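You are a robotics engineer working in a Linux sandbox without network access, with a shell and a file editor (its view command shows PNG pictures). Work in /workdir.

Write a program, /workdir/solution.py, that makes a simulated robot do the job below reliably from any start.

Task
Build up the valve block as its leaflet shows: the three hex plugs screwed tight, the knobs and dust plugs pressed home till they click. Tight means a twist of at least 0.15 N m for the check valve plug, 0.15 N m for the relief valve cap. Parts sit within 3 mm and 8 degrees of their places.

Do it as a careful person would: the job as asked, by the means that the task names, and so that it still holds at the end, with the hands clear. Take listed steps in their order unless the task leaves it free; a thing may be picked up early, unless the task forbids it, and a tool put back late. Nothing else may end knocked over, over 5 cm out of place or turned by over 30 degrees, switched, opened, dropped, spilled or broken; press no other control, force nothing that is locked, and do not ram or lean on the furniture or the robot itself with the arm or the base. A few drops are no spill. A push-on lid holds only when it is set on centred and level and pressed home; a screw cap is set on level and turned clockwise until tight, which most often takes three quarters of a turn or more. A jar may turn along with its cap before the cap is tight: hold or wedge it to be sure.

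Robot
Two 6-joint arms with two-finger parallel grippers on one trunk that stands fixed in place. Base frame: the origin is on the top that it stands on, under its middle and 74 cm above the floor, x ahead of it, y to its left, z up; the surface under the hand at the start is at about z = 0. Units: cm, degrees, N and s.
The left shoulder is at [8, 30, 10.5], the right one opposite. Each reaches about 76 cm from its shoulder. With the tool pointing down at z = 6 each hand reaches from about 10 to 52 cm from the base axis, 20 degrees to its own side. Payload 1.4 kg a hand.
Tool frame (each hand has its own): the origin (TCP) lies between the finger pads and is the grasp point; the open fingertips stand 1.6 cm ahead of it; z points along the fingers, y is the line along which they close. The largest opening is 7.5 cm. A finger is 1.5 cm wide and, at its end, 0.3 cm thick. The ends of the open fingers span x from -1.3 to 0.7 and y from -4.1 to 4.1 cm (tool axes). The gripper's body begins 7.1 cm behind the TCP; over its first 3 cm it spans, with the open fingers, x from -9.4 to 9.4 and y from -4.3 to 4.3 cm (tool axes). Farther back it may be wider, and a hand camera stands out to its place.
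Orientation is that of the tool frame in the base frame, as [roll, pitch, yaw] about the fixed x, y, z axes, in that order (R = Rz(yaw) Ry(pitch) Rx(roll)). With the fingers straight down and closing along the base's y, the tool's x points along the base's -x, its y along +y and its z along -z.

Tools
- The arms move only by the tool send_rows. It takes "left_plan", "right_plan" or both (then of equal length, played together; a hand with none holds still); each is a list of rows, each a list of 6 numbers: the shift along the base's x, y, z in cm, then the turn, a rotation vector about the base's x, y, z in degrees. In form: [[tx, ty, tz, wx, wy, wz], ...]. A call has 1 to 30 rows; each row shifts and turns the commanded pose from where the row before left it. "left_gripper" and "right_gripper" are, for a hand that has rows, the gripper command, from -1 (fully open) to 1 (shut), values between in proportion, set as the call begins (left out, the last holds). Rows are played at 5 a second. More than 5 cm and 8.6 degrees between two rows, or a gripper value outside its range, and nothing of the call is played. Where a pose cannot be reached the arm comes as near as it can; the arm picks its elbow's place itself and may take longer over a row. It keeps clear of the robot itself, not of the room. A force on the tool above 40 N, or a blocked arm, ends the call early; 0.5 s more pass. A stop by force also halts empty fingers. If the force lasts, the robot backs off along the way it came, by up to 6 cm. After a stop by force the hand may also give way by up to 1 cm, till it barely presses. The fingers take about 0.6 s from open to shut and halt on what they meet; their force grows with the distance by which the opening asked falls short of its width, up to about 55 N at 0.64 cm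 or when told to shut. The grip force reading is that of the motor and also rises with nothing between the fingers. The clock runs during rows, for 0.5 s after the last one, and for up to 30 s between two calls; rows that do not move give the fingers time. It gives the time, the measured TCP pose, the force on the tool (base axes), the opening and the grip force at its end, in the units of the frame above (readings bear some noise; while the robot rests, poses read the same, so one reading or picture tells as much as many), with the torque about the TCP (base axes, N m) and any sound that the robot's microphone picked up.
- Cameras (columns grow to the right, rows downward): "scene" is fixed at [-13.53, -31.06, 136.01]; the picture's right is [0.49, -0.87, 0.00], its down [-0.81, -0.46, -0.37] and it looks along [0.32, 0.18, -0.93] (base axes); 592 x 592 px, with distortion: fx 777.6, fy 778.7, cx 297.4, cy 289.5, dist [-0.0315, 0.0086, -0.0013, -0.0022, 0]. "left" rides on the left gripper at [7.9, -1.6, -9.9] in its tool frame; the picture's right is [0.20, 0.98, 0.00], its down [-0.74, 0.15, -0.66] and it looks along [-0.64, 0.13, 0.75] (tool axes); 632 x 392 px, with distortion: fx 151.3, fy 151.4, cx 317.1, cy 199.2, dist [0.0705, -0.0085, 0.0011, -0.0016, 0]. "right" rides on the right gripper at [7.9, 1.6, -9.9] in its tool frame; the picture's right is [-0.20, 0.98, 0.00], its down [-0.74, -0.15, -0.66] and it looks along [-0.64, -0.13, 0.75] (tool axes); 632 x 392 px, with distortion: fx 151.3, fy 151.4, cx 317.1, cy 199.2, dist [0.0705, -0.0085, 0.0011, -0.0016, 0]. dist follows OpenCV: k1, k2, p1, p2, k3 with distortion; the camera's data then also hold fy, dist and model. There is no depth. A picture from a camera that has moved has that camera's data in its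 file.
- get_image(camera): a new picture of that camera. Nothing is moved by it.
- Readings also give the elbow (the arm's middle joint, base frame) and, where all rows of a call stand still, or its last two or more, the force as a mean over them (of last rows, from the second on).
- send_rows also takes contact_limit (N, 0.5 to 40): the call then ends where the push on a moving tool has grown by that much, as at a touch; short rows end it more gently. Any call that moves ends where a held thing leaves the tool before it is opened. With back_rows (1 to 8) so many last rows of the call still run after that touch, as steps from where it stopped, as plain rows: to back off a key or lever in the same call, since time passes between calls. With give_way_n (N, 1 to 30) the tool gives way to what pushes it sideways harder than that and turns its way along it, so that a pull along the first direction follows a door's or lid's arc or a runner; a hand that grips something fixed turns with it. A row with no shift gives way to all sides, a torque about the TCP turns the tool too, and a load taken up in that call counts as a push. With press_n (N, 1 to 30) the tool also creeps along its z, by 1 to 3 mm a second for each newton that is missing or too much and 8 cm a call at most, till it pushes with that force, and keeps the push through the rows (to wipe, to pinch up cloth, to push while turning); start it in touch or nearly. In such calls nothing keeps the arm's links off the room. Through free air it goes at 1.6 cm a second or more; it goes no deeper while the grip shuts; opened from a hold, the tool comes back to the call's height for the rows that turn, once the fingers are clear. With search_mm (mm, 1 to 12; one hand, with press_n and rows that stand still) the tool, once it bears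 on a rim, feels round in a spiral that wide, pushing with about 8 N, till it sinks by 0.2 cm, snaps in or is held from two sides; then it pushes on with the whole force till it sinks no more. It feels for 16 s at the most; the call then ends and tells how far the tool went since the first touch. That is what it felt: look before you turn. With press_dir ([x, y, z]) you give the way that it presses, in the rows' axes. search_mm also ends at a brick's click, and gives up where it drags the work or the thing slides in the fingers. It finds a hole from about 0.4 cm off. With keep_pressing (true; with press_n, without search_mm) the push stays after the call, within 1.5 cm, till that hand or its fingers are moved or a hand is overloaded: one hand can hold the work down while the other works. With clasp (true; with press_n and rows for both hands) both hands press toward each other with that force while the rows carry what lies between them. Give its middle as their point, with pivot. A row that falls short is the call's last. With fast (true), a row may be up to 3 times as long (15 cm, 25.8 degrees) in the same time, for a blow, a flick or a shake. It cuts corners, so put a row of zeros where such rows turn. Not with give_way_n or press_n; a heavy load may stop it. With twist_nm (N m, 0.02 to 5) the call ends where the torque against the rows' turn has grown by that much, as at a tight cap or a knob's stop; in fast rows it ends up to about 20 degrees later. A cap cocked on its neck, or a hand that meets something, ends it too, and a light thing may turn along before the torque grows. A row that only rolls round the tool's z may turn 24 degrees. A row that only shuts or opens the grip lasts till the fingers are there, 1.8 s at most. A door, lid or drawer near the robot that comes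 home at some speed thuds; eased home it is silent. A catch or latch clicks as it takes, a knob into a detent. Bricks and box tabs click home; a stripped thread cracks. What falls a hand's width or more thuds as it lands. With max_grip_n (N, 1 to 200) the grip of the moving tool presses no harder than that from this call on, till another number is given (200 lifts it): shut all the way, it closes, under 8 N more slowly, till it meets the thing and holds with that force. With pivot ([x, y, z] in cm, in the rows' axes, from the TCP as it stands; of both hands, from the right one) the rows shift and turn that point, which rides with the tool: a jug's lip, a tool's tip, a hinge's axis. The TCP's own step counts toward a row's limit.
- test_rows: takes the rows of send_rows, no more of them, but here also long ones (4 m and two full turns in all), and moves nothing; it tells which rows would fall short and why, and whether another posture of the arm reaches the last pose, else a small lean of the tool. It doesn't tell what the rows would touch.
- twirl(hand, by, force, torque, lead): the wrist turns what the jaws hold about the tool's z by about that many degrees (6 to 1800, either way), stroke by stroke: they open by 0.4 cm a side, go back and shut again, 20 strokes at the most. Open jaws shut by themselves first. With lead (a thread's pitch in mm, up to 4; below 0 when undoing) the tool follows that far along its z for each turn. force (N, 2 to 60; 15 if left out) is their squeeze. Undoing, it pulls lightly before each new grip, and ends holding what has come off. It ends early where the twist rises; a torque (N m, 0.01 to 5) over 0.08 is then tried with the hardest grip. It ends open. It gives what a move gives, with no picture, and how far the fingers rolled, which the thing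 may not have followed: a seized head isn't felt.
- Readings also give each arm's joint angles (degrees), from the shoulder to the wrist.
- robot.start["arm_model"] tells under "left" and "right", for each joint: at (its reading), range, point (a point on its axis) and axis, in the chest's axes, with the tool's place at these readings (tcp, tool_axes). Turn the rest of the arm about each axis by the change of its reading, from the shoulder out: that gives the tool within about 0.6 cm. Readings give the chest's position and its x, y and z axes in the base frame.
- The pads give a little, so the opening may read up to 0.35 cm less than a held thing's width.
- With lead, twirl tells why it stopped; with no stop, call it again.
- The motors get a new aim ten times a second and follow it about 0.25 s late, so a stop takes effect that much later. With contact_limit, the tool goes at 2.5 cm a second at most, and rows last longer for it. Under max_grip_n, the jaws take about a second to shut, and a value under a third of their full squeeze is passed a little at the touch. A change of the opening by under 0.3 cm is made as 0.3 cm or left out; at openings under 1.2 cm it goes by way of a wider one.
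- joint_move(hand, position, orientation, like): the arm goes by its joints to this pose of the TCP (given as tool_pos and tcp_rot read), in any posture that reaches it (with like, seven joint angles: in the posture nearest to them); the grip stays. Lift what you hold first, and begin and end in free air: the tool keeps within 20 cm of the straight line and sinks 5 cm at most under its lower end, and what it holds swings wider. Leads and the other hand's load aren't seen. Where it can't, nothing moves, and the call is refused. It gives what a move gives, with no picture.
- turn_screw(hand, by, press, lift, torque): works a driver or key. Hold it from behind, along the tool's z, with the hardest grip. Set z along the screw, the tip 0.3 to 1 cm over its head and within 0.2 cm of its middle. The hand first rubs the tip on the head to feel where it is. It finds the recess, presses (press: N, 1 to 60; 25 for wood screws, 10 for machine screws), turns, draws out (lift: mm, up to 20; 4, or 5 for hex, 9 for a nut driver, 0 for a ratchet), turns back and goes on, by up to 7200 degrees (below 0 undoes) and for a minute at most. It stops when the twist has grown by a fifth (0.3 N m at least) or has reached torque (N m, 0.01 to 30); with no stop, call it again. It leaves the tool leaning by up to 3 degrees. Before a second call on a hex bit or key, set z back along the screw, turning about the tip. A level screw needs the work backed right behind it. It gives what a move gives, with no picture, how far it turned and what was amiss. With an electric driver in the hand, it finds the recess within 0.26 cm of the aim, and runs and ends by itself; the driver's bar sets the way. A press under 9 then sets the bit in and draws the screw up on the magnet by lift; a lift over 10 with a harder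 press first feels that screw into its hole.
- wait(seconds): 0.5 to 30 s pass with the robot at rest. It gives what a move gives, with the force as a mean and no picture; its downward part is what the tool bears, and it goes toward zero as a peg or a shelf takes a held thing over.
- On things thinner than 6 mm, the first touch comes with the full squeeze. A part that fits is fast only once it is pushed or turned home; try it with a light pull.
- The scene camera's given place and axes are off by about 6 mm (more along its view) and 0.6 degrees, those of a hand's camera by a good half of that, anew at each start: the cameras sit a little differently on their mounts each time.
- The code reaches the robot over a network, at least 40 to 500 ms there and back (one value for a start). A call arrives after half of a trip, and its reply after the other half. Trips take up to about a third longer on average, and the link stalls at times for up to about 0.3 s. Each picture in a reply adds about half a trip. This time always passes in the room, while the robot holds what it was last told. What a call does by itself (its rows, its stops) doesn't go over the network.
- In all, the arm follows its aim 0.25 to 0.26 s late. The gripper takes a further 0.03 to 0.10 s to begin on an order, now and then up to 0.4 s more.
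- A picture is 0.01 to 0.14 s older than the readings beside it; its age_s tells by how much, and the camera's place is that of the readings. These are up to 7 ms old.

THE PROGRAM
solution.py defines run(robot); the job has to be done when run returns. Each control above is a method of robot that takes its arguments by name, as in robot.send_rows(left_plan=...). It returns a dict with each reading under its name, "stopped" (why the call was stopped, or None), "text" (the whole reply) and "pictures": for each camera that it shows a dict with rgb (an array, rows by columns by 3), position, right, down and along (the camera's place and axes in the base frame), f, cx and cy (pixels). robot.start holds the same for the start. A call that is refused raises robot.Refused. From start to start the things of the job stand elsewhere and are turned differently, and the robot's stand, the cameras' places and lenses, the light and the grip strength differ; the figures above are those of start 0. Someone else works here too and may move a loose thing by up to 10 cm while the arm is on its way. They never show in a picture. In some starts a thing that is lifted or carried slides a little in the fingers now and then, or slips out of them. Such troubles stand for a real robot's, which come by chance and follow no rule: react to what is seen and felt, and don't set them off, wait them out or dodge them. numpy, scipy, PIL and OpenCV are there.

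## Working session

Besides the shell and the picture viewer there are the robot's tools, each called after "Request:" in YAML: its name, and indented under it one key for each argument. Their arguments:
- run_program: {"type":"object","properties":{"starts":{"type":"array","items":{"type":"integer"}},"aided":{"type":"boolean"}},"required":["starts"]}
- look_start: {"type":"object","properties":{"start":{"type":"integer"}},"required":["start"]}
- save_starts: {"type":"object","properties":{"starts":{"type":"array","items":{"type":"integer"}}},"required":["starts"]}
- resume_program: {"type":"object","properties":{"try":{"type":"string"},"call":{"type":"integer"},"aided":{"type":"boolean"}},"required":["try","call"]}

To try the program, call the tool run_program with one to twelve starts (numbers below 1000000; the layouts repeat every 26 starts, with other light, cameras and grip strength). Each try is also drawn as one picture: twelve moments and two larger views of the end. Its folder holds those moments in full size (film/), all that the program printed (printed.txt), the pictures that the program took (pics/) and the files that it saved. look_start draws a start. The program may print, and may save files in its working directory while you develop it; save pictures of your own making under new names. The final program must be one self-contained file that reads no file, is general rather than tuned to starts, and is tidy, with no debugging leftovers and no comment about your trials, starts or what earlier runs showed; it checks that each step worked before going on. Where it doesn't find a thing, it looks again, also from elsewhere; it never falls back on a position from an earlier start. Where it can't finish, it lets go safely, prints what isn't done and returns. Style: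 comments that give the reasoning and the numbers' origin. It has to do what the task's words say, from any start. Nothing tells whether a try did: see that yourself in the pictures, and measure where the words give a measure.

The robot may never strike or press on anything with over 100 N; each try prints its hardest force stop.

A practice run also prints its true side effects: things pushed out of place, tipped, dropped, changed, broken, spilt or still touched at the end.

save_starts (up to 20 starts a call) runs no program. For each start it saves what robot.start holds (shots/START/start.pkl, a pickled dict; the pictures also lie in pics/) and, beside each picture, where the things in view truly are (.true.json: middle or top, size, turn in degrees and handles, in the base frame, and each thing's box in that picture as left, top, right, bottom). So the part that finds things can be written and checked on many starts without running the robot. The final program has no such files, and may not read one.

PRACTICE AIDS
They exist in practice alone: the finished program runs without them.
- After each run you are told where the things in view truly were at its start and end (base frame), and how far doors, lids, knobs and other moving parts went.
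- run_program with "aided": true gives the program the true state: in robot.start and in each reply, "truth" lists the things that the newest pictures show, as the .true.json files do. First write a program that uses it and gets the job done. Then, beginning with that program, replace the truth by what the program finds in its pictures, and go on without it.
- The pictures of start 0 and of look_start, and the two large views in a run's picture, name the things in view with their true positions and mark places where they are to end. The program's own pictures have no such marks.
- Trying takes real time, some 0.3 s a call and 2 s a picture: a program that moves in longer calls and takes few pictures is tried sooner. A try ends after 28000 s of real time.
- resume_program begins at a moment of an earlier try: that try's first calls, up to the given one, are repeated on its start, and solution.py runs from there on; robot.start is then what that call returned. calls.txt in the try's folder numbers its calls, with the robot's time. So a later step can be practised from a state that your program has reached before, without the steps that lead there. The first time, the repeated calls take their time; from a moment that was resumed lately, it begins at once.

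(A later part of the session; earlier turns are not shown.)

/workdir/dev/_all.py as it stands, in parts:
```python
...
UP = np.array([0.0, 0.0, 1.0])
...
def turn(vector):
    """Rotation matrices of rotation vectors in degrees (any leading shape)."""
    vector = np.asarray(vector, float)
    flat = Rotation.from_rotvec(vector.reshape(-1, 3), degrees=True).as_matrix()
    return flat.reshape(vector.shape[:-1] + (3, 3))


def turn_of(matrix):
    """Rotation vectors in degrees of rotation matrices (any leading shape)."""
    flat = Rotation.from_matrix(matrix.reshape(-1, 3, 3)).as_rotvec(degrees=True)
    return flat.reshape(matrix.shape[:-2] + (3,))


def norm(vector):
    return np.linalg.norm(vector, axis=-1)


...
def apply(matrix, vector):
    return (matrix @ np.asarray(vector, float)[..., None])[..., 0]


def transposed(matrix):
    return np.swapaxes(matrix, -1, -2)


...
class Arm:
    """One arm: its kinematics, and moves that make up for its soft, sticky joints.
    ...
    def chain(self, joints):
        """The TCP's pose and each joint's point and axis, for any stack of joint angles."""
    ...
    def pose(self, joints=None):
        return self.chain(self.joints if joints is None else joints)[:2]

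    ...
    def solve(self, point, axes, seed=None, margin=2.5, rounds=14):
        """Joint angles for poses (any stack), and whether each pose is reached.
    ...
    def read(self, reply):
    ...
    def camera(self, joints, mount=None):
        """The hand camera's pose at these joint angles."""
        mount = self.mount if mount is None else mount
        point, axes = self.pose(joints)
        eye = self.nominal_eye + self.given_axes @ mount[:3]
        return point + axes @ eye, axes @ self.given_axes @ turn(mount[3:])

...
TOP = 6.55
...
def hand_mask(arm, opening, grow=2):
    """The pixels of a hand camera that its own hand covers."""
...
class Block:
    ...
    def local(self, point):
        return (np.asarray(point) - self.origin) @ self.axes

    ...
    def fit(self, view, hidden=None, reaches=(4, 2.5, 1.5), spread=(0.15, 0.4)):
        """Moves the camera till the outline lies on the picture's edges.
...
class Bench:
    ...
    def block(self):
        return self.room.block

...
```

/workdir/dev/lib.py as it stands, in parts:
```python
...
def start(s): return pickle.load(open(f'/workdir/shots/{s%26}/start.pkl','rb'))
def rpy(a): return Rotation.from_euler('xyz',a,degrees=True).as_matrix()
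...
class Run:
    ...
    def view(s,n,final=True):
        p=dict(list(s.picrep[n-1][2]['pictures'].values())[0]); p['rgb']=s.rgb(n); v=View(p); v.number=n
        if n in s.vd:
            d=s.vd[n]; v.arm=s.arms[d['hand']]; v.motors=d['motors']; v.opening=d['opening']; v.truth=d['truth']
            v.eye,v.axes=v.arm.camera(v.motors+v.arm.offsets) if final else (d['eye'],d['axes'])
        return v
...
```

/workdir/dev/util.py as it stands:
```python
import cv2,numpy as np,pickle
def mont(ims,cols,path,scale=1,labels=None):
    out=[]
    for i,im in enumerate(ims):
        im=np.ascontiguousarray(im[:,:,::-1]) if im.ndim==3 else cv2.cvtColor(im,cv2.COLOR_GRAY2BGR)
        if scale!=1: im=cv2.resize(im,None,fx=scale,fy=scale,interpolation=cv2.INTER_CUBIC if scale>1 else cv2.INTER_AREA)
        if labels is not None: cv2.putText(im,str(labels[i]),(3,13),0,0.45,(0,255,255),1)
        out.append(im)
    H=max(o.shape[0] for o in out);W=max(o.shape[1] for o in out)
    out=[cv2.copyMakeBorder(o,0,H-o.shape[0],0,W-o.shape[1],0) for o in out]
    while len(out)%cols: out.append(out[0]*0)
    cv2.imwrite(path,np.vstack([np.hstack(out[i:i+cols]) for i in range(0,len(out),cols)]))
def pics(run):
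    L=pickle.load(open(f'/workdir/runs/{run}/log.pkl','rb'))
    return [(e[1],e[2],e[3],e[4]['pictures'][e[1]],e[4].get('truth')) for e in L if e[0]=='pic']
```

View /workdir/v/a.png

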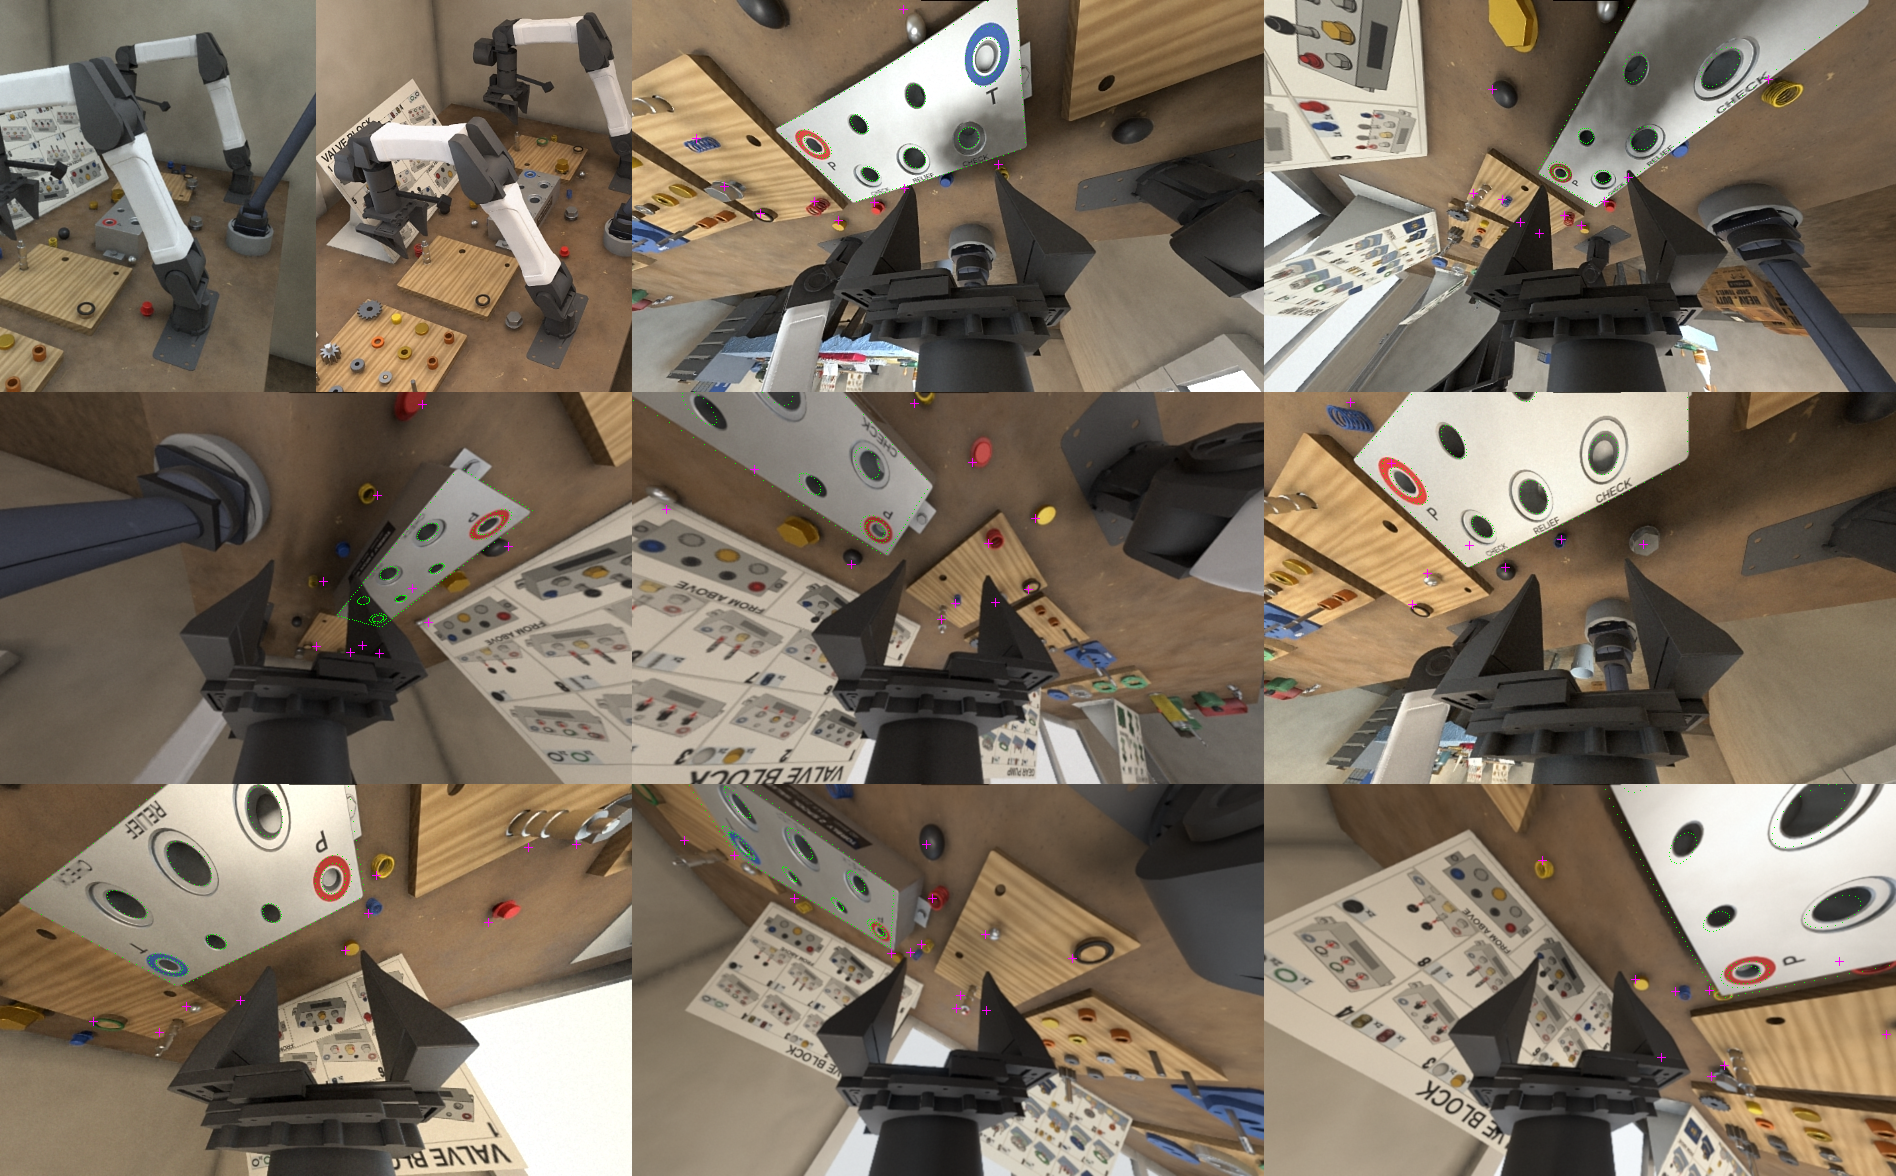

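```bash
cd /workdir/dev; cat > c1.py <<'E'
from lib import *
# collect block sightings of all runs
RUNS=[(9,4),(9,12)]+[(10,s) for s in (26,34,41,43,45,50)]
D={}
for rn in RUNS:
    r=Run(rn); S=[]
    mv={e[1]:e for e in r.extra.get('moves',[])}
    for n in r.vd:
        v=r.view(n); m=hand_mask(v.arm,v.opening)
        f,ag,sh=r.block.fit(v,m,(7,5,3,2,1.5,1.5),(.5,1))
        if ag>110 and sh>.6 and norm(v.eye-r.block.origin)<32:
            c=r.vd[n]['call']; prev=[e for e in r.log[:c] if e[0]=='send_rows' and v.arm.hand+'_plan' in e[1]]
            Q=np.array([e[2][v.arm.hand+'_joint angles'] for e in prev])[:,[0,1,3,4,5,6]]
            d=np.zeros(6)
            Q=np.vstack([v.arm.rest,Q])
            for a,b in zip(Q,Q[1:]): d=np.where(abs(b-a)>1,np.sign(b-a),d)
            S.append(dict(n=n,hand=v.arm.hand,motors=v.motors,eye=r.block.local(f.eye),axes=r.block.axes.T@f.axes,ag=ag,dirn=d))
    D[rn]=S; print(rn,len(S),[sum(s['hand']==h for s in S) for h in('left','right')])
pickle.dump(D,open('c1.pkl','wb'))
E
python c1.py; cat > c2.py <<'E'
from lib import *
D=pickle.load(open('c1.pkl','rb'))
BY={0:0,1:5,2:-5,3:0,4:-30,5:0,6:0,7:5,8:-10,9:-10,10:-10,11:-10,12:-10,13:-20,14:0,15:-10,16:0,17:0,18:0,19:0,20:-10,21:-5,22:-10,23:0,24:-5,25:0}
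for rn,S in D.items():
    r=Run(rn); o=np.array([26.3,BY[rn[1]%26],TOP])
    for h,a in r.arms.items():
        s=[x for x in S if x['hand']==h]; M=np.array([x['motors'] for x in s]); E=np.array([x['eye'] for x in s])+o; A=np.array([x['axes'] for x in s]); dr=np.array([x['dirn'] for x in s])
        def res(t):
            e,l=a.camera(M+t[:6],a.mount+np.r_[t[12:15],t[15:18]]); R=turn(t[9:12]); e=(e-a.base)@R.T+a.base+t[6:9]
            return np.c_[(E-e)/.08,turn_of(A@transposed(R@l))/.2]
        out=[]
        for sc in ([3]*5+[6]+[1e-3]*12,[3]*5+[6]+[1]*3+[1e-3]*9,[3]*5+[6]+[1]*6+[1e-3]*6,[3]*5+[6]+[1e-3]*6+[.5]*3+[1]*3):
            sc=np.array(sc); t=least_squares(lambda t:np.r_[res(t).ravel(),t/sc],np.zeros(18),x_scale=sc).x
            out.append(f"{np.sqrt((res(t)**2).mean()):.2f} {t[sc>.01]}")
        print(rn,h,len(s)); [print('    ',x) for x in out]
E
python c2.py
```

```text
(9, 4) 10 [3, 7]
(9, 12) 8 [1, 7]
(10, 26) 12 [6, 6]
(10, 34) 14 [6, 8]
(10, 41) 11 [3, 8]
(10, 43) 12 [6, 6]
(10, 45) 15 [7, 8]
(10, 50) 11 [4, 7]
(9, 4) left 3
     1.01 [ 1.36 -0.52  0.38 -1.22  3.28  3.49]
     0.83 [ 1.01 -0.4  -0.3  -0.71  3.16  3.26 -0.25 -0.06 -0.24]
     0.62 [ 0.81 -1.   -0.31 -1.    2.96  3.23 -0.37  0.24  0.01  0.92  0.25 -0.09]
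     0.69 [ 1.38 -0.64  0.17 -0.9   3.21  3.45  0.07 -0.13  0.13 -0.24  0.19 -0.04]
(9, 4) right 7
     1.29 [ 1.63 -0.54 -0.36 -0.13  1.8  -0.23]
     1.01 [ 0.9  -0.15 -0.96  0.05  1.67 -0.92 -0.15  0.34 -0.14]
     0.90 [ 0.84  0.34 -1.02  0.25  1.67 -0.88  0.04  0.31 -0.25 -0.08 -0.65  0.09]
     0.91 [ 1.46 -0.49  0.35 -1.1   1.52 -0.39  0.04  0.22 -0.29  0.23 -0.3  -0.32]
(9, 12) left 1
     0.02 [ 0.37 -0.04 -0.14  0.    1.45  1.23]
     0.01 [ 0.12 -0.05 -0.09 -0.03  1.46  0.99 -0.09 -0.03  0.01]
     0.01 [-0.   -0.05 -0.09 -0.04  1.29  0.86 -0.05 -0.02  0.01  0.05 -0.17  0.  ]
     0.01 [ 0.24 -0.06 -0.16  0.04  1.31  1.08 -0.    0.04  0.01  0.15  0.03 -0.01]
(9, 12) right 7
     1.61 [-0.66 -0.04 -0.75  1.1  -1.94 -1.1 ]
     1.48 [-0.36 -0.8   1.46 -0.36 -1.87 -0.83  0.39  0.09  0.63]
     1.06 [-0.43 -1.25  1.58 -0.21 -3.06 -0.63  0.81 -0.34  0.59 -1.17 -0.63 -0.05]
     1.04 [-0.88  0.58 -0.21  0.07 -1.81 -1.25  0.08  0.18 -0.61 -0.03  0.31  0.11]
(10, 26) left 6
     1.08 [ 0.08  0.58 -1.11  0.72  0.44 -4.53]
     1.04 [ 0.17  0.63 -2.54  2.1   0.46 -4.47  0.05 -0.02 -0.61]
     0.96 [ 0.14  0.47 -2.31  1.89  0.21 -4.42  0.16  0.1  -0.5   0.3  -0.17 -0.02]
     0.90 [-0.09  0.67 -0.76  0.29  0.29 -4.58 -0.08  0.1  -0.16 -0.01  0.05  0.3 ]
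(10, 26) right 6
     1.11 [ 0.39 -0.05 -0.13  0.17  1.85  7.21]
     0.94 [ 0.4   0.1   2.07 -2.18  1.85  7.19 -0.06 -0.08  1.05]
     0.80 [ 0.31  0.4   1.83 -1.95  1.35  7.26  0.16 -0.18  0.94 -0.13 -0.62  0.03]
     0.70 [ 0.26 -0.09  0.72 -0.86  1.74  6.95  0.14  0.27 -0.26  0.21 -0.27 -0.14]
(10, 34) left 6
     1.28 [-0.18 -0.79  0.77 -0.19 -0.04  2.37]
     0.96 [-0.27  0.18 -0.29 -0.09 -0.05  2.29 -0.24  0.41  0.  ]
     0.82 [-0.32  0.07 -0.1  -0.14 -0.57  2.32  0.02  0.45  0.03  0.22 -0.54  0.04]
     1.23 [-0.2  -0.7   1.06 -0.55 -0.08  2.31 -0.03  0.1  -0.14  0.01  0.13  0.06]
(10, 34) right 8
     2.11 [-0.36  1.71 -1.79  2.04  0.37 -2.69]
     1.39 [-0.01  0.09 -0.46  2.36  0.44 -2.37  0.75  0.38 -0.11]
     1.21 [-0.12  0.36 -0.28  2.28 -0.23 -2.33  1.04  0.23 -0.09 -0.3  -0.77 -0.01]
     1.88 [-0.62  1.7  -1.73  1.68  0.21 -2.83  0.16 -0.   -0.1   0.44  0.09 -0.21]
(10, 41) left 3
     2.24 [-3.5   1.36 -0.86  2.8  -0.   -1.85]
     0.84 [-0.63 -1.02  1.94  2.36  0.21  0.81  1.59 -0.32  0.33]
     0.66 [-0.68 -0.9   1.76  2.42 -0.44  0.74  1.85 -0.13  0.31  0.35 -0.6   0.08]
     1.37 [-3.79  1.3   2.36 -0.44  0.03 -1.99 -0.27  0.74 -1.19  0.32 -0.07  0.34]
(10, 41) right 8
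     1.20 [-0.43 -0.12 -0.38  0.27 -1.24  0.78]
     1.16 [-0.21 -0.22  1.41 -1.43 -1.18  0.98  0.11 -0.06  0.75]
     1.08 [-0.2  -0.58  1.42 -1.39 -1.66  1.1   0.23 -0.29  0.75 -0.62 -0.06 -0.02]
     0.85 [-0.58  0.24 -0.1  -0.26 -1.45  0.63  0.1   0.13 -0.29 -0.19 -0.18 -0.26]
(10, 43) left 6
     2.74 [-1.72  1.55 -1.18  2.51  0.66 -2.14]
     1.19 [-0.09  0.34 -0.75  3.23  1.12 -0.83  0.99 -0.14 -0.19]
     0.83 [-0.18  0.24 -0.59  3.1   0.54 -0.74  1.25  0.04 -0.11  0.44 -0.56  0.02]
     2.28 [-2.41  1.58 -0.95  2.22  0.24 -2.66 -0.29 -0.1  -0.19 -0.09  0.05  0.5 ]
(10, 43) right 6
     4.42 [-2.12  3.78 -2.97  5.46  0.44 -5.34]
     1.25 [ 0.44  0.11  2.27  4.01  1.02 -3.27  2.35  0.46  0.41]
     0.68 [ 0.28 -0.17  1.76  4.33  0.03 -3.14  2.65  0.04  0.33 -1.07 -0.64  0.03]
     3.65 [-2.59  4.13 -2.9   4.95  0.35 -5.67  0.41 -0.09 -0.42  0.23  0.37 -0.4 ]
(10, 45) left 7
     2.47 [-0.91  3.16 -3.06  3.67  1.45  0.54]
     0.91 [-0.27  0.33  1.25  2.39  1.59  1.07  1.4  -0.29  0.6 ]
     0.81 [-0.24  0.03  1.27  2.46  0.88  1.29  1.57  0.06  0.58  0.76 -0.14  0.03]
     2.03 [-1.02  2.08 -2.86  4.59  1.4   0.49 -0.22 -0.04  0.7   0.05 -0.07  0.13]
(10, 45) right 8
     2.87 [ 2.67 -0.27 -0.12 -2.78  1.61 -2.94]
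     1.39 [ 0.17 -0.05  1.12 -4.24  1.25 -5.24 -1.34  0.78  0.68]
     1.09 [ 0.12  0.54  0.6  -3.8   0.26 -5.09 -0.88  0.52  0.48 -0.25 -1.19  0.01]
     2.77 [ 2.71 -0.11  0.46 -3.6   1.51 -2.82 -0.1   0.22 -0.29 -0.   -0.17 -0.15]
(10, 50) left 4
     2.40 [-0.71  1.05 -1.09  1.76  1.13 -1.61]
     1.02 [ 0.52 -0.15  1.82  0.12  1.32 -0.6   0.89  0.17  0.73]
     0.92 [ 0.43 -0.04  1.71  0.18  0.93 -0.59  1.01  0.32  0.7   0.3  -0.34 -0.05]
     1.83 [-1.51  1.34 -0.63  0.75  1.13 -2.12 -0.43  0.09 -0.45  0.32 -0.49  0.15]
(10, 50) right 7
     2.47 [ 1.28 -0.52 -0.01 -1.43 -0.2   2.15]
     1.30 [-0.47  0.64  2.25 -4.82 -0.46  0.55 -1.13  0.19  1.52]
     1.01 [-0.52  0.91  1.95 -4.37 -1.42  0.64 -0.69 -0.03  1.32 -0.43 -1.05 -0.06]
     2.06 [ 1.49 -0.12  1.78 -3.71  0.06  2.31 -0.07  0.65 -0.8   0.2   0.1   0.24]
```

```bash
cd /workdir/dev; cat > c2.py <<'E'
from lib import *
D=pickle.load(open('c1.pkl','rb'))
BY={0:0,1:5,2:-5,3:0,4:-30,5:0,6:0,7:5,8:-10,9:-10,10:-10,11:-10,12:-10,13:-20,14:0,15:-10,16:0,17:0,18:0,19:0,20:-10,21:-5,22:-10,23:0,24:-5,25:0}
A_=[]
for rn,S in D.items():
    r=Run(rn); o=np.array([26.3,BY[rn[1]%26],TOP])
    for h,a in r.arms.items():
        s=[x for x in S if x['hand']==h]
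        if len(s)>=6: A_.append((rn,a,np.array([x['motors'] for x in s]),np.array([x['eye'] for x in s])+o,np.array([x['axes'] for x in s]),np.array([x['dirn'] for x in s])))
def frames(a,M):
    F=[np.broadcast_to(np.eye(3),(len(M),3,3))]
    for i in range(6): F.append(F[-1]@turn((M[:,i]-a.rest[i])[:,None]*a.spindles[i]))
    return F
def fit(a,M,E,A,dr,shifts=(),rots=(),mount=False,back=False,verbose=False):
    F=frames(a,M); sc=np.array([3]*5+[6]+[1.5]*3*len(shifts)+[3]*3*len(rots)+([.3]*3+[.3]*3)*mount+[.3]*6*back)
    def res(t):
        k=6+3*len(shifts)+3*len(rots)
        e,l=a.camera(M+t[:6]+(t[-6:]*dr if back else 0),a.mount+(t[k:k+6] if mount else 0)); tcp=a.pose(M+t[:6])[0]; k=6
        for f in shifts: e=e+F[f]@t[k:k+3]; k+=3
        for f in rots: R=turn(F[f]@t[k:k+3]); e=tcp+apply(R,e-tcp); l=R@l; k+=3
        return np.c_[(E-e)/.08,turn_of(A@transposed(l))/.2]
    o=least_squares(lambda t:np.r_[res(t).ravel(),t/sc],np.zeros(len(sc)),x_scale=sc)
    return 2*o.cost,o.x,res(o.x)
if __name__=='__main__':
  for kw in [{}]+[dict(shifts=(f,)) for f in range(7)]+[dict(rots=(f,)) for f in (0,1,4,6)]+[dict(shifts=(0,),rots=(f,)) for f in (0,1,6)]+[dict(shifts=(0,f)) for f in (1,6)]+[dict(shifts=(0,),mount=True),dict(shifts=(0,),back=True),dict(shifts=(1,),mount=True),dict(shifts=(1,),back=True)]:
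    c=np.array([fit(*x[1:],**kw)[0] for x in A_]); print(kw,round(c.sum()),c.round().astype(int))
E
python c2.py
```

```text
{} 2511 [ 71 109  43  47  59 216  69 272 712 260 396 258]
{'shifts': (0,)} 728 [43 93 41 35 33 93 65 53 62 37 97 76]
{'shifts': (1,)} 1533 [ 55 106  41  36  32 161  65 245 386  64 204 137]
{'shifts': (2,)} 2072 [ 59  96  42  36  58 206  65 261 618 249 205 180]
{'shifts': (3,)} 1596 [ 56 108  42  46  31 162  67 247 399  77 205 158]
{'shifts': (4,)} 1630 [ 51  81  42  37  50 187  59 252 471  95 192 114]
{'shifts': (5,)} 1556 [ 45  90  43  33  50 184  64 252 417  99 180  99]
{'shifts': (6,)} 1908 [ 61  54  36  31  57 191  51 200 487 170 378 192]
{'rots': (0,)} 1514 [ 46  82  41  41  50 181  48 202 434 119 163 109]
{'rots': (1,)} 1497 [ 55  93  37  25  43 184  45 188 433 104 164 126]
{'rots': (4,)} 1498 [ 50 105  38  34  53 178  53 203 382 108 163 132]
{'rots': (6,)} 2083 [ 43  88  31  28  56 179  42 202 573 237 372 233]
{'shifts': (0,), 'rots': (0,)} 533 [34 64 39 32 31 66 47 40 32 29 70 49]
{'shifts': (0,), 'rots': (1,)} 535 [41 70 35 20 27 73 41 39 31 32 66 60]
{'shifts': (0,), 'rots': (6,)} 537 [17 75 29 21 31 51 40 48 53 34 78 59]
{'shifts': (0, 1)} 697 [43 85 40 34 27 93 62 50 60 34 96 74]
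{'shifts': (0, 6)} 570 [35 45 35 30 26 60 49 47 53 35 81 72]
{'shifts': (0,), 'mount': True} 478 [16 43 30 22 25 47 36 46 54 30 70 58]
{'shifts': (0,), 'back': True} 548 [33 82 33 27 27 73 47 41 44 22 75 44]
{'shifts': (1,), 'mount': True} 924 [ 27  48  30  22  29 100  36 160 184  50 161  76]
{'shifts': (1,), 'back': True} 1235 [ 45  98  36  27  23 129  49 232 275  47 179  95]
```

```bash
cd /workdir/dev; cat > c3.py <<'E'
from c2 import *
for x in A_:
    a=x[1]; c,t,res=fit(*x[2-1:],shifts=(0,),mount=True,back=True)
    d=a.pose(a.rest+t[:6])[0]-a.pose(a.rest)[0]
    print(x[0],a.hand[0],round(c),t[:6],'shift',t[6:9],'net',d+t[6:9],'mount',t[9:15],'back',t[15:])
for kw in (dict(shifts=(0,),mount=True,back=True),dict(shifts=(0,),rots=(0,),mount=True),dict(shifts=(0,),rots=(0,),mount=True,back=True)):
    R=[fit(*x[1:],**kw) for x in A_]; print(kw,sum(r[0] for r in R),np.vstack([r[2] for r in R]).std(0)*np.repeat([.08,.2],3))
print(np.array([r[1][9:12] for r in R]).T)
E
python c3.py
```

```text
(9, 4) r 9 [ 0.48 -0.24 -0.34 -0.62  1.39 -1.3 ] shift [-0.07  0.37 -0.15] net [0.31 0.15 0.06] mount [ 0.1   0.17 -0.22  0.17 -0.26 -0.25] back [-0.16 -0.01 -0.03 -0.02  0.02 -0.07]
(9, 12) r 33 [-0.63 -0.04  1.23 -0.83 -1.78 -1.13] shift [0.29 0.14 0.31] net [ 0.16  0.2  -0.17] mount [ 0.03  0.24 -0.64  0.    0.19  0.15] back [-0.15 -0.03 -0.13  0.01 -0.05 -0.01]
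(10, 26) l 22 [-0.07  0.69 -1.84  1.4   0.35 -4.7 ] shift [ 0.06 -0.09 -0.53] net [ 0.23  0.42 -0.15] mount [-0.12  0.15 -0.17  0.03  0.14  0.17] back [-0.07 -0.15 -0.1  -0.09 -0.05 -0.13]
(10, 26) r 15 [ 0.15 -0.16  1.59 -1.6   1.71  6.91] shift [-0.09  0.06  0.47] net [-0.01  0.17 -0.15] mount [ 0.12  0.2  -0.13  0.15 -0.17 -0.16] back [-0.08 -0.03 -0.15 -0.06  0.04 -0.05]
(10, 34) l 19 [-0.25  0.69  0.18 -1.07 -0.07  2.28] shift [-0.29  0.58  0.26] net [ 0.11  0.53 -0.27] mount [-0.04  0.08 -0.24  0.09  0.11  0.1 ] back [-0.06  0.05  0.13  0.03 -0.13 -0.04]
(10, 34) r 37 [-0.21 -0.09  0.19  1.73  0.27 -2.68] shift [ 0.8   0.45 -0.25] net [ 0.01  0.04 -0.12] mount [ 0.17  0.32 -0.23  0.23 -0.05 -0.09] back [-0.2   0.06  0.03  0.06 -0.09  0.04]
(10, 41) r 22 [-0.1   0.01  1.22 -1.37 -1.32  0.96] shift [ 0.19 -0.08  0.49] net [ 0.29  0.32 -0.05] mount [ 0.06  0.16 -0.26 -0.22 -0.21 -0.2 ] back [-0.19  0.12  0.05  0.05 -0.09  0.02]
(10, 43) l 37 [-0.21  0.58 -0.67  2.88  1.   -0.95] shift [ 0.95 -0.11 -0.28] net [ 0.03  0.38 -0.11] mount [-0.06  0.11 -0.19  0.03  0.08  0.09] back [-0.07 -0.11  0.02 -0.03 -0.16 -0.08]
(10, 43) r 36 [ 0.07  0.14  2.52  3.82  0.94 -3.68] shift [2.19 0.61 0.36] net [-0.34  0.07 -0.18] mount [ 0.11  0.14 -0.1  -0.14  0.05 -0.  ] back [-0.17 -0.09 -0.24 -0.08 -0.15 -0.09]
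(10, 45) l 21 [-0.1   0.32  1.66  2.14  1.63  1.14] shift [ 1.45 -0.3   0.7 ] net [-0.11  0.16  0.15] mount [ 0.    0.05 -0.04 -0.15 -0.05 -0.05] back [-0.17 -0.06 -0.04  0.08 -0.14 -0.06]
(10, 45) r 42 [-0.12 -0.08 -0.   -3.31  1.17 -5.61] shift [-1.5   0.86 -0.16] net [-0.08  0.03 -0.33] mount [ 0.14  0.3  -0.2   0.25 -0.14 -0.18] back [-0.22 -0.07 -0.01 -0.16 -0.04 -0.01]
(10, 50) r 31 [-0.38  0.44  0.95 -3.36 -0.3   0.51] shift [-1.07  0.26  0.54] net [-0.01  0.17 -0.3 ] mount [ 0.07  0.25 -0.19  0.27  0.09  0.06] back [-0.22  0.08 -0.12  0.02 -0.04 -0.1 ]
{'shifts': (0,), 'mount': True, 'back': True} 324.9064503401746 [0.04 0.05 0.07 0.17 0.15 0.13]
{'shifts': (0,), 'rots': (0,), 'mount': True} 306.77850200925974 [0.05 0.04 0.07 0.15 0.13 0.16]
{'shifts': (0,), 'rots': (0,), 'mount': True, 'back': True} 200.92521550396813 [0.04 0.03 0.06 0.11 0.11 0.08]
[[-0.11 -0.8   0.27 -0.73  0.28 -0.49 -0.35  0.21 -0.85  0.91 -0.38 -0.5 ]
 [-0.47 -0.99 -0.41 -0.19 -0.42 -0.58 -0.63 -0.69 -1.24 -1.   -0.86 -0.97]
 [ 0.24  0.15 -0.32  0.18  0.03  0.68  0.42  0.29 -0.05 -1.16 -0.32 -0.3 ]]
```

```bash
cd /workdir/dev; cat > c4.py <<'E'
from c2 import *
def levers(a,M):
    p,R,P,S=a.chain(M); com=p+R@np.array([-3,0,-12.]); fore=(P[:,2]+P[:,3])/2; up=(P[:,1]+P[:,2])/2
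    def tq(i,c): return (np.cross(c-P[:,i],-UP)*S[:,i]).sum(1)
    return np.c_[0*M[:,0],tq(1,com)+.9*tq(1,fore)+.4*tq(1,P[:,3])+1.2*tq(1,up),tq(2,com)+.9*tq(2,fore)+.4*tq(2,P[:,3]),tq(3,com),tq(4,com),0*M[:,0]]/[1,60,40,8,8,1]
L=[levers(x[1],x[2]) for x in A_]; print(np.vstack(L).mean(0),np.vstack(L).std(0))
def go(use):
    gs=np.concatenate([np.full(n,1. if k in use else 1e-4) for k,n in (('grav',6),('back',6),('tool',3),('tilt',3),('block',3),('toolside',3))])
    own=np.array([.3,.6,1.2,2.5,1.5,5,.25,.25,.25,.1,.1,.1,.2,.2,.2])
    sc=np.r_[gs,np.tile(own,len(A_))]
    def res(T):
        g=T[:24]; out=[]
        for (rn,a,M,E,A,dr),l,t in zip(A_,L,T[24:].reshape(len(A_),-1)):
            q=M+t[:6]+g[:6]*l+g[6:12]*dr; e,lk=a.camera(q,a.mount+np.r_[0,0,0,t[12:15]]); R=a.pose(q)[1]
            e=e+t[6:9]-a.pose(a.rest+t[:6])[0]+a.rest_point+R@(g[12:15]+t[9:12]+a.side*g[21:24])
            o=np.array([26.3,BY[rn[1]%26],TOP]); B=turn(g[15:18])
            out.append(np.c_[((E-o)@B.T+o+g[18:21]-e)/.08,turn_of(B@A@transposed(lk))/.2])
        return np.vstack(out)
    o=least_squares(lambda T:np.r_[res(T).ravel(),T/sc],np.zeros(len(sc)),x_scale=sc,max_nfev=6)
    print(use,round(2*o.cost),o.x[:24][gs>.01],res(o.x).std(0)*np.repeat([.08,.2],3)); return o.x[24:].reshape(len(A_),-1)
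for use in ([],['back'],['back','grav'],['back','tool'],['back','tilt'],['back','tool','tilt','block'],['back','tool','tilt','block','toolside'],['back','grav','tool','tilt','block','toolside']): X=go(use)
print(X.mean(0),X.std(0),sep='\n')
E
time python c4.py
```

```text
[0.   0.78 1.22 0.27 0.02 0.  ] [0.   0.38 0.06 0.29 0.14 0.  ]
[] 584 [] [0.06 0.06 0.08 0.21 0.18 0.23]
['back'] 486 [-0.15  0.01 -0.03 -0.03 -0.08 -0.05] [0.06 0.06 0.08 0.2  0.17 0.14]
['back', 'grav'] 461 [ 0.    0.17 -0.1   0.35 -0.25 -0.   -0.15 -0.01 -0.04 -0.   -0.1  -0.05] [0.05 0.06 0.08 0.19 0.17 0.14]
['back', 'tool'] 436 [-0.16 -0.   -0.05 -0.02 -0.08 -0.05 -0.02  0.06 -0.35] [0.05 0.05 0.08 0.2  0.17 0.14]
['back', 'tilt'] 350 [-0.14  0.01 -0.02 -0.05 -0.11 -0.06  0.14  0.74 -0.04] [0.06 0.06 0.06 0.14 0.17 0.1 ]
['back', 'tool', 'tilt', 'block'] 290 [-0.14 -0.01 -0.04 -0.04 -0.11 -0.06  0.    0.05 -0.39  0.13  0.75  0.04 -0.26 -0.19  0.22] [0.05 0.04 0.06 0.14 0.16 0.1 ]
['back', 'tool', 'tilt', 'block', 'toolside'] 286 [-0.14 -0.01 -0.03 -0.04 -0.1  -0.06  0.    0.02 -0.38  0.12  0.74  0.03 -0.25 -0.2   0.22  0.01 -0.07  0.05] [0.05 0.04 0.06 0.14 0.16 0.1 ]
['back', 'grav', 'tool', 'tilt', 'block', 'toolside'] 258 [ 0.    0.28  0.14  0.27  0.48  0.   -0.13 -0.04 -0.03 -0.02 -0.09 -0.07  0.01  0.02 -0.28  0.15  0.81  0.05 -0.33 -0.21 -0.08  0.01 -0.07  0.05] [0.05 0.04 0.05 0.13 0.15 0.1 ]
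[-0.07  0.19  0.2   0.37 -0.12 -0.55  0.    0.    0.    0.    0.   -0.    0.05 -0.02 -0.02]
[0.2  0.27 0.4  2.31 1.13 3.24 0.11 0.09 0.12 0.06 0.02 0.04 0.17 0.15 0.15]
real	1m1.041s
user	1m3.429s
sys	0m0.166s
```

```bash
cd /workdir/dev; cat > c5.py <<'E'
from lib import *
def lags(r,h):
    a=Arm(r,h); p=np.array(r.start[h+'_tool_pos']); R=rpy(r.start[h+'_tcp_rot']); q=a.motors.copy(); out=[]
    for n,k,rep in r.log:
        if n!='send_rows' or h+'_plan' not in k: continue
        Q=[q]
        for row in k[h+'_plan']:
            p=p+row[:3]; R=turn(row[3:])@R; Q.append(a.solve(p,R,Q[-1],margin=-5)[0])
        q=Q[-1]; a.read(rep); Q=np.array(Q); z=0
        for row in k[h+'_plan'][::-1]:
            if any(row): break
            z+=1
        if 'reach' in rep['text'] or rep['stopped']: print('!',r.name,h,[l for l in rep['text'].split('\n') if 'reach' in l or 'stop' in l])
        if z==4: out.append(np.r_[q-a.motors,(Q[-5]-Q[max(0,len(Q)-9)]),a.motors])
    return np.array(out)
AL=[]
for rn in [(9,4),(9,12)]+[(10,s) for s in (26,34,41,43,45,50)]:
    r=Run(rn)
    for h in ('left','right'):
        X=lags(r,h); AL.append(X); d=np.sign(X[:,6:12]); w=np.abs(X[:,6:12])>2
        B=np.array([np.linalg.lstsq(np.c_[d[w[:,i],i],np.ones(w[:,i].sum())],X[w[:,i],i],rcond=None)[0] for i in range(6)])
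        print(rn,h[0],len(X),B[:,0],B[:,1])
X=np.vstack(AL); d=np.sign(X[:,6:12]); w=np.abs(X[:,6:12])>2
for i in range(6):
    A=np.c_[d[w[:,i],i],np.ones(w[:,i].sum()),X[w[:,i],13]/30,(X[w[:,i],13]/30)*d[w[:,i],i]]; b=np.linalg.lstsq(A,X[w[:,i],i],rcond=None)[0]; print(i,b,(X[w[:,i],i]-A@b).std())
E
python c5.py
```

```text
(9, 4) l 7 [0.36 0.88 0.52 0.6  0.46 0.68] [ 0.01 -0.16  0.15 -0.31 -0.   -0.11]
(9, 4) r 14 [0.27 0.86 1.06 0.57 0.63 0.72] [-0.13  0.09 -0.17 -0.17 -0.15 -0.19]
(9, 12) l 7 [0.4  0.78 0.98 0.77 0.65 0.59] [-0.26  0.05 -0.36  0.05 -0.07 -0.29]
(9, 12) r 12 [0.34 0.8  1.05 0.79 0.63 0.84] [-0.21  0.11 -0.27 -0.09 -0.04 -0.1 ]
(10, 26) l 9 [0.28 0.54 0.78 0.63 0.71 0.59] [ 0.01  0.25 -0.11 -0.28 -0.01  0.09]
(10, 26) r 10 [0.34 0.9  1.11 0.66 0.71 0.58] [-0.18  0.1  -0.25 -0.02 -0.07 -0.08]
(10, 34) l 9 [0.27 0.56 0.38 0.54 0.56 0.48] [-0.28  0.13  0.11 -0.09 -0.56 -0.18]
(10, 34) r 9 [0.28 0.73 0.85 0.6  0.81 0.51] [ 0.14  0.17 -0.24 -0.07 -0.1  -0.  ]
(10, 41) l 7 [0.17 0.73 0.98 0.6  0.56 0.5 ] [-0.18 -0.16  0.06 -0.16 -0.18  0.04]
(10, 41) r 13 [0.38 0.78 1.04 0.72 0.68 0.61] [-0.02  0.16 -0.39  0.11 -0.04  0.01]
(10, 43) l 10 [0.31 0.75 0.81 0.89 0.7  0.53] [ 0.03 -0.   -0.15 -0.01  0.01 -0.1 ]
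(10, 43) r 11 [0.32 0.88 0.91 0.61 0.44 0.38] [-0.05 -0.01 -0.19 -0.   -0.06 -0.02]
(10, 45) l 11 [0.43 0.84 0.89 0.64 0.7  0.52] [-0.09  0.19 -0.28  0.11 -0.05 -0.03]
(10, 45) r 11 [0.36 0.98 1.01 0.61 0.67 0.43] [-0.04 -0.2  -0.08 -0.21 -0.09 -0.07]
(10, 50) l 9 [0.4  0.87 1.1  0.7  0.69 0.29] [-0.1   0.23 -0.34  0.19 -0.08  0.04]
(10, 50) r 11 [0.26 0.84 1.01 0.62 0.56 0.62] [-0.07  0.09 -0.19 -0.11  0.08 -0.01]
0 [ 0.31 -0.07  0.06 -0.04] 0.24858723333591556
1 [ 0.88 -0.07 -0.11  0.37] 0.22854541511177584
2 [ 0.93 -0.26  0.06 -0.18] 0.30153461288178024
3 [ 0.65 -0.06  0.04 -0.1 ] 0.26493334729416823
4 [ 0.64 -0.05  0.03 -0.07] 0.15049003183933451
5 [ 0.57 -0.07  0.06 -0.02] 0.24690623292100547
```

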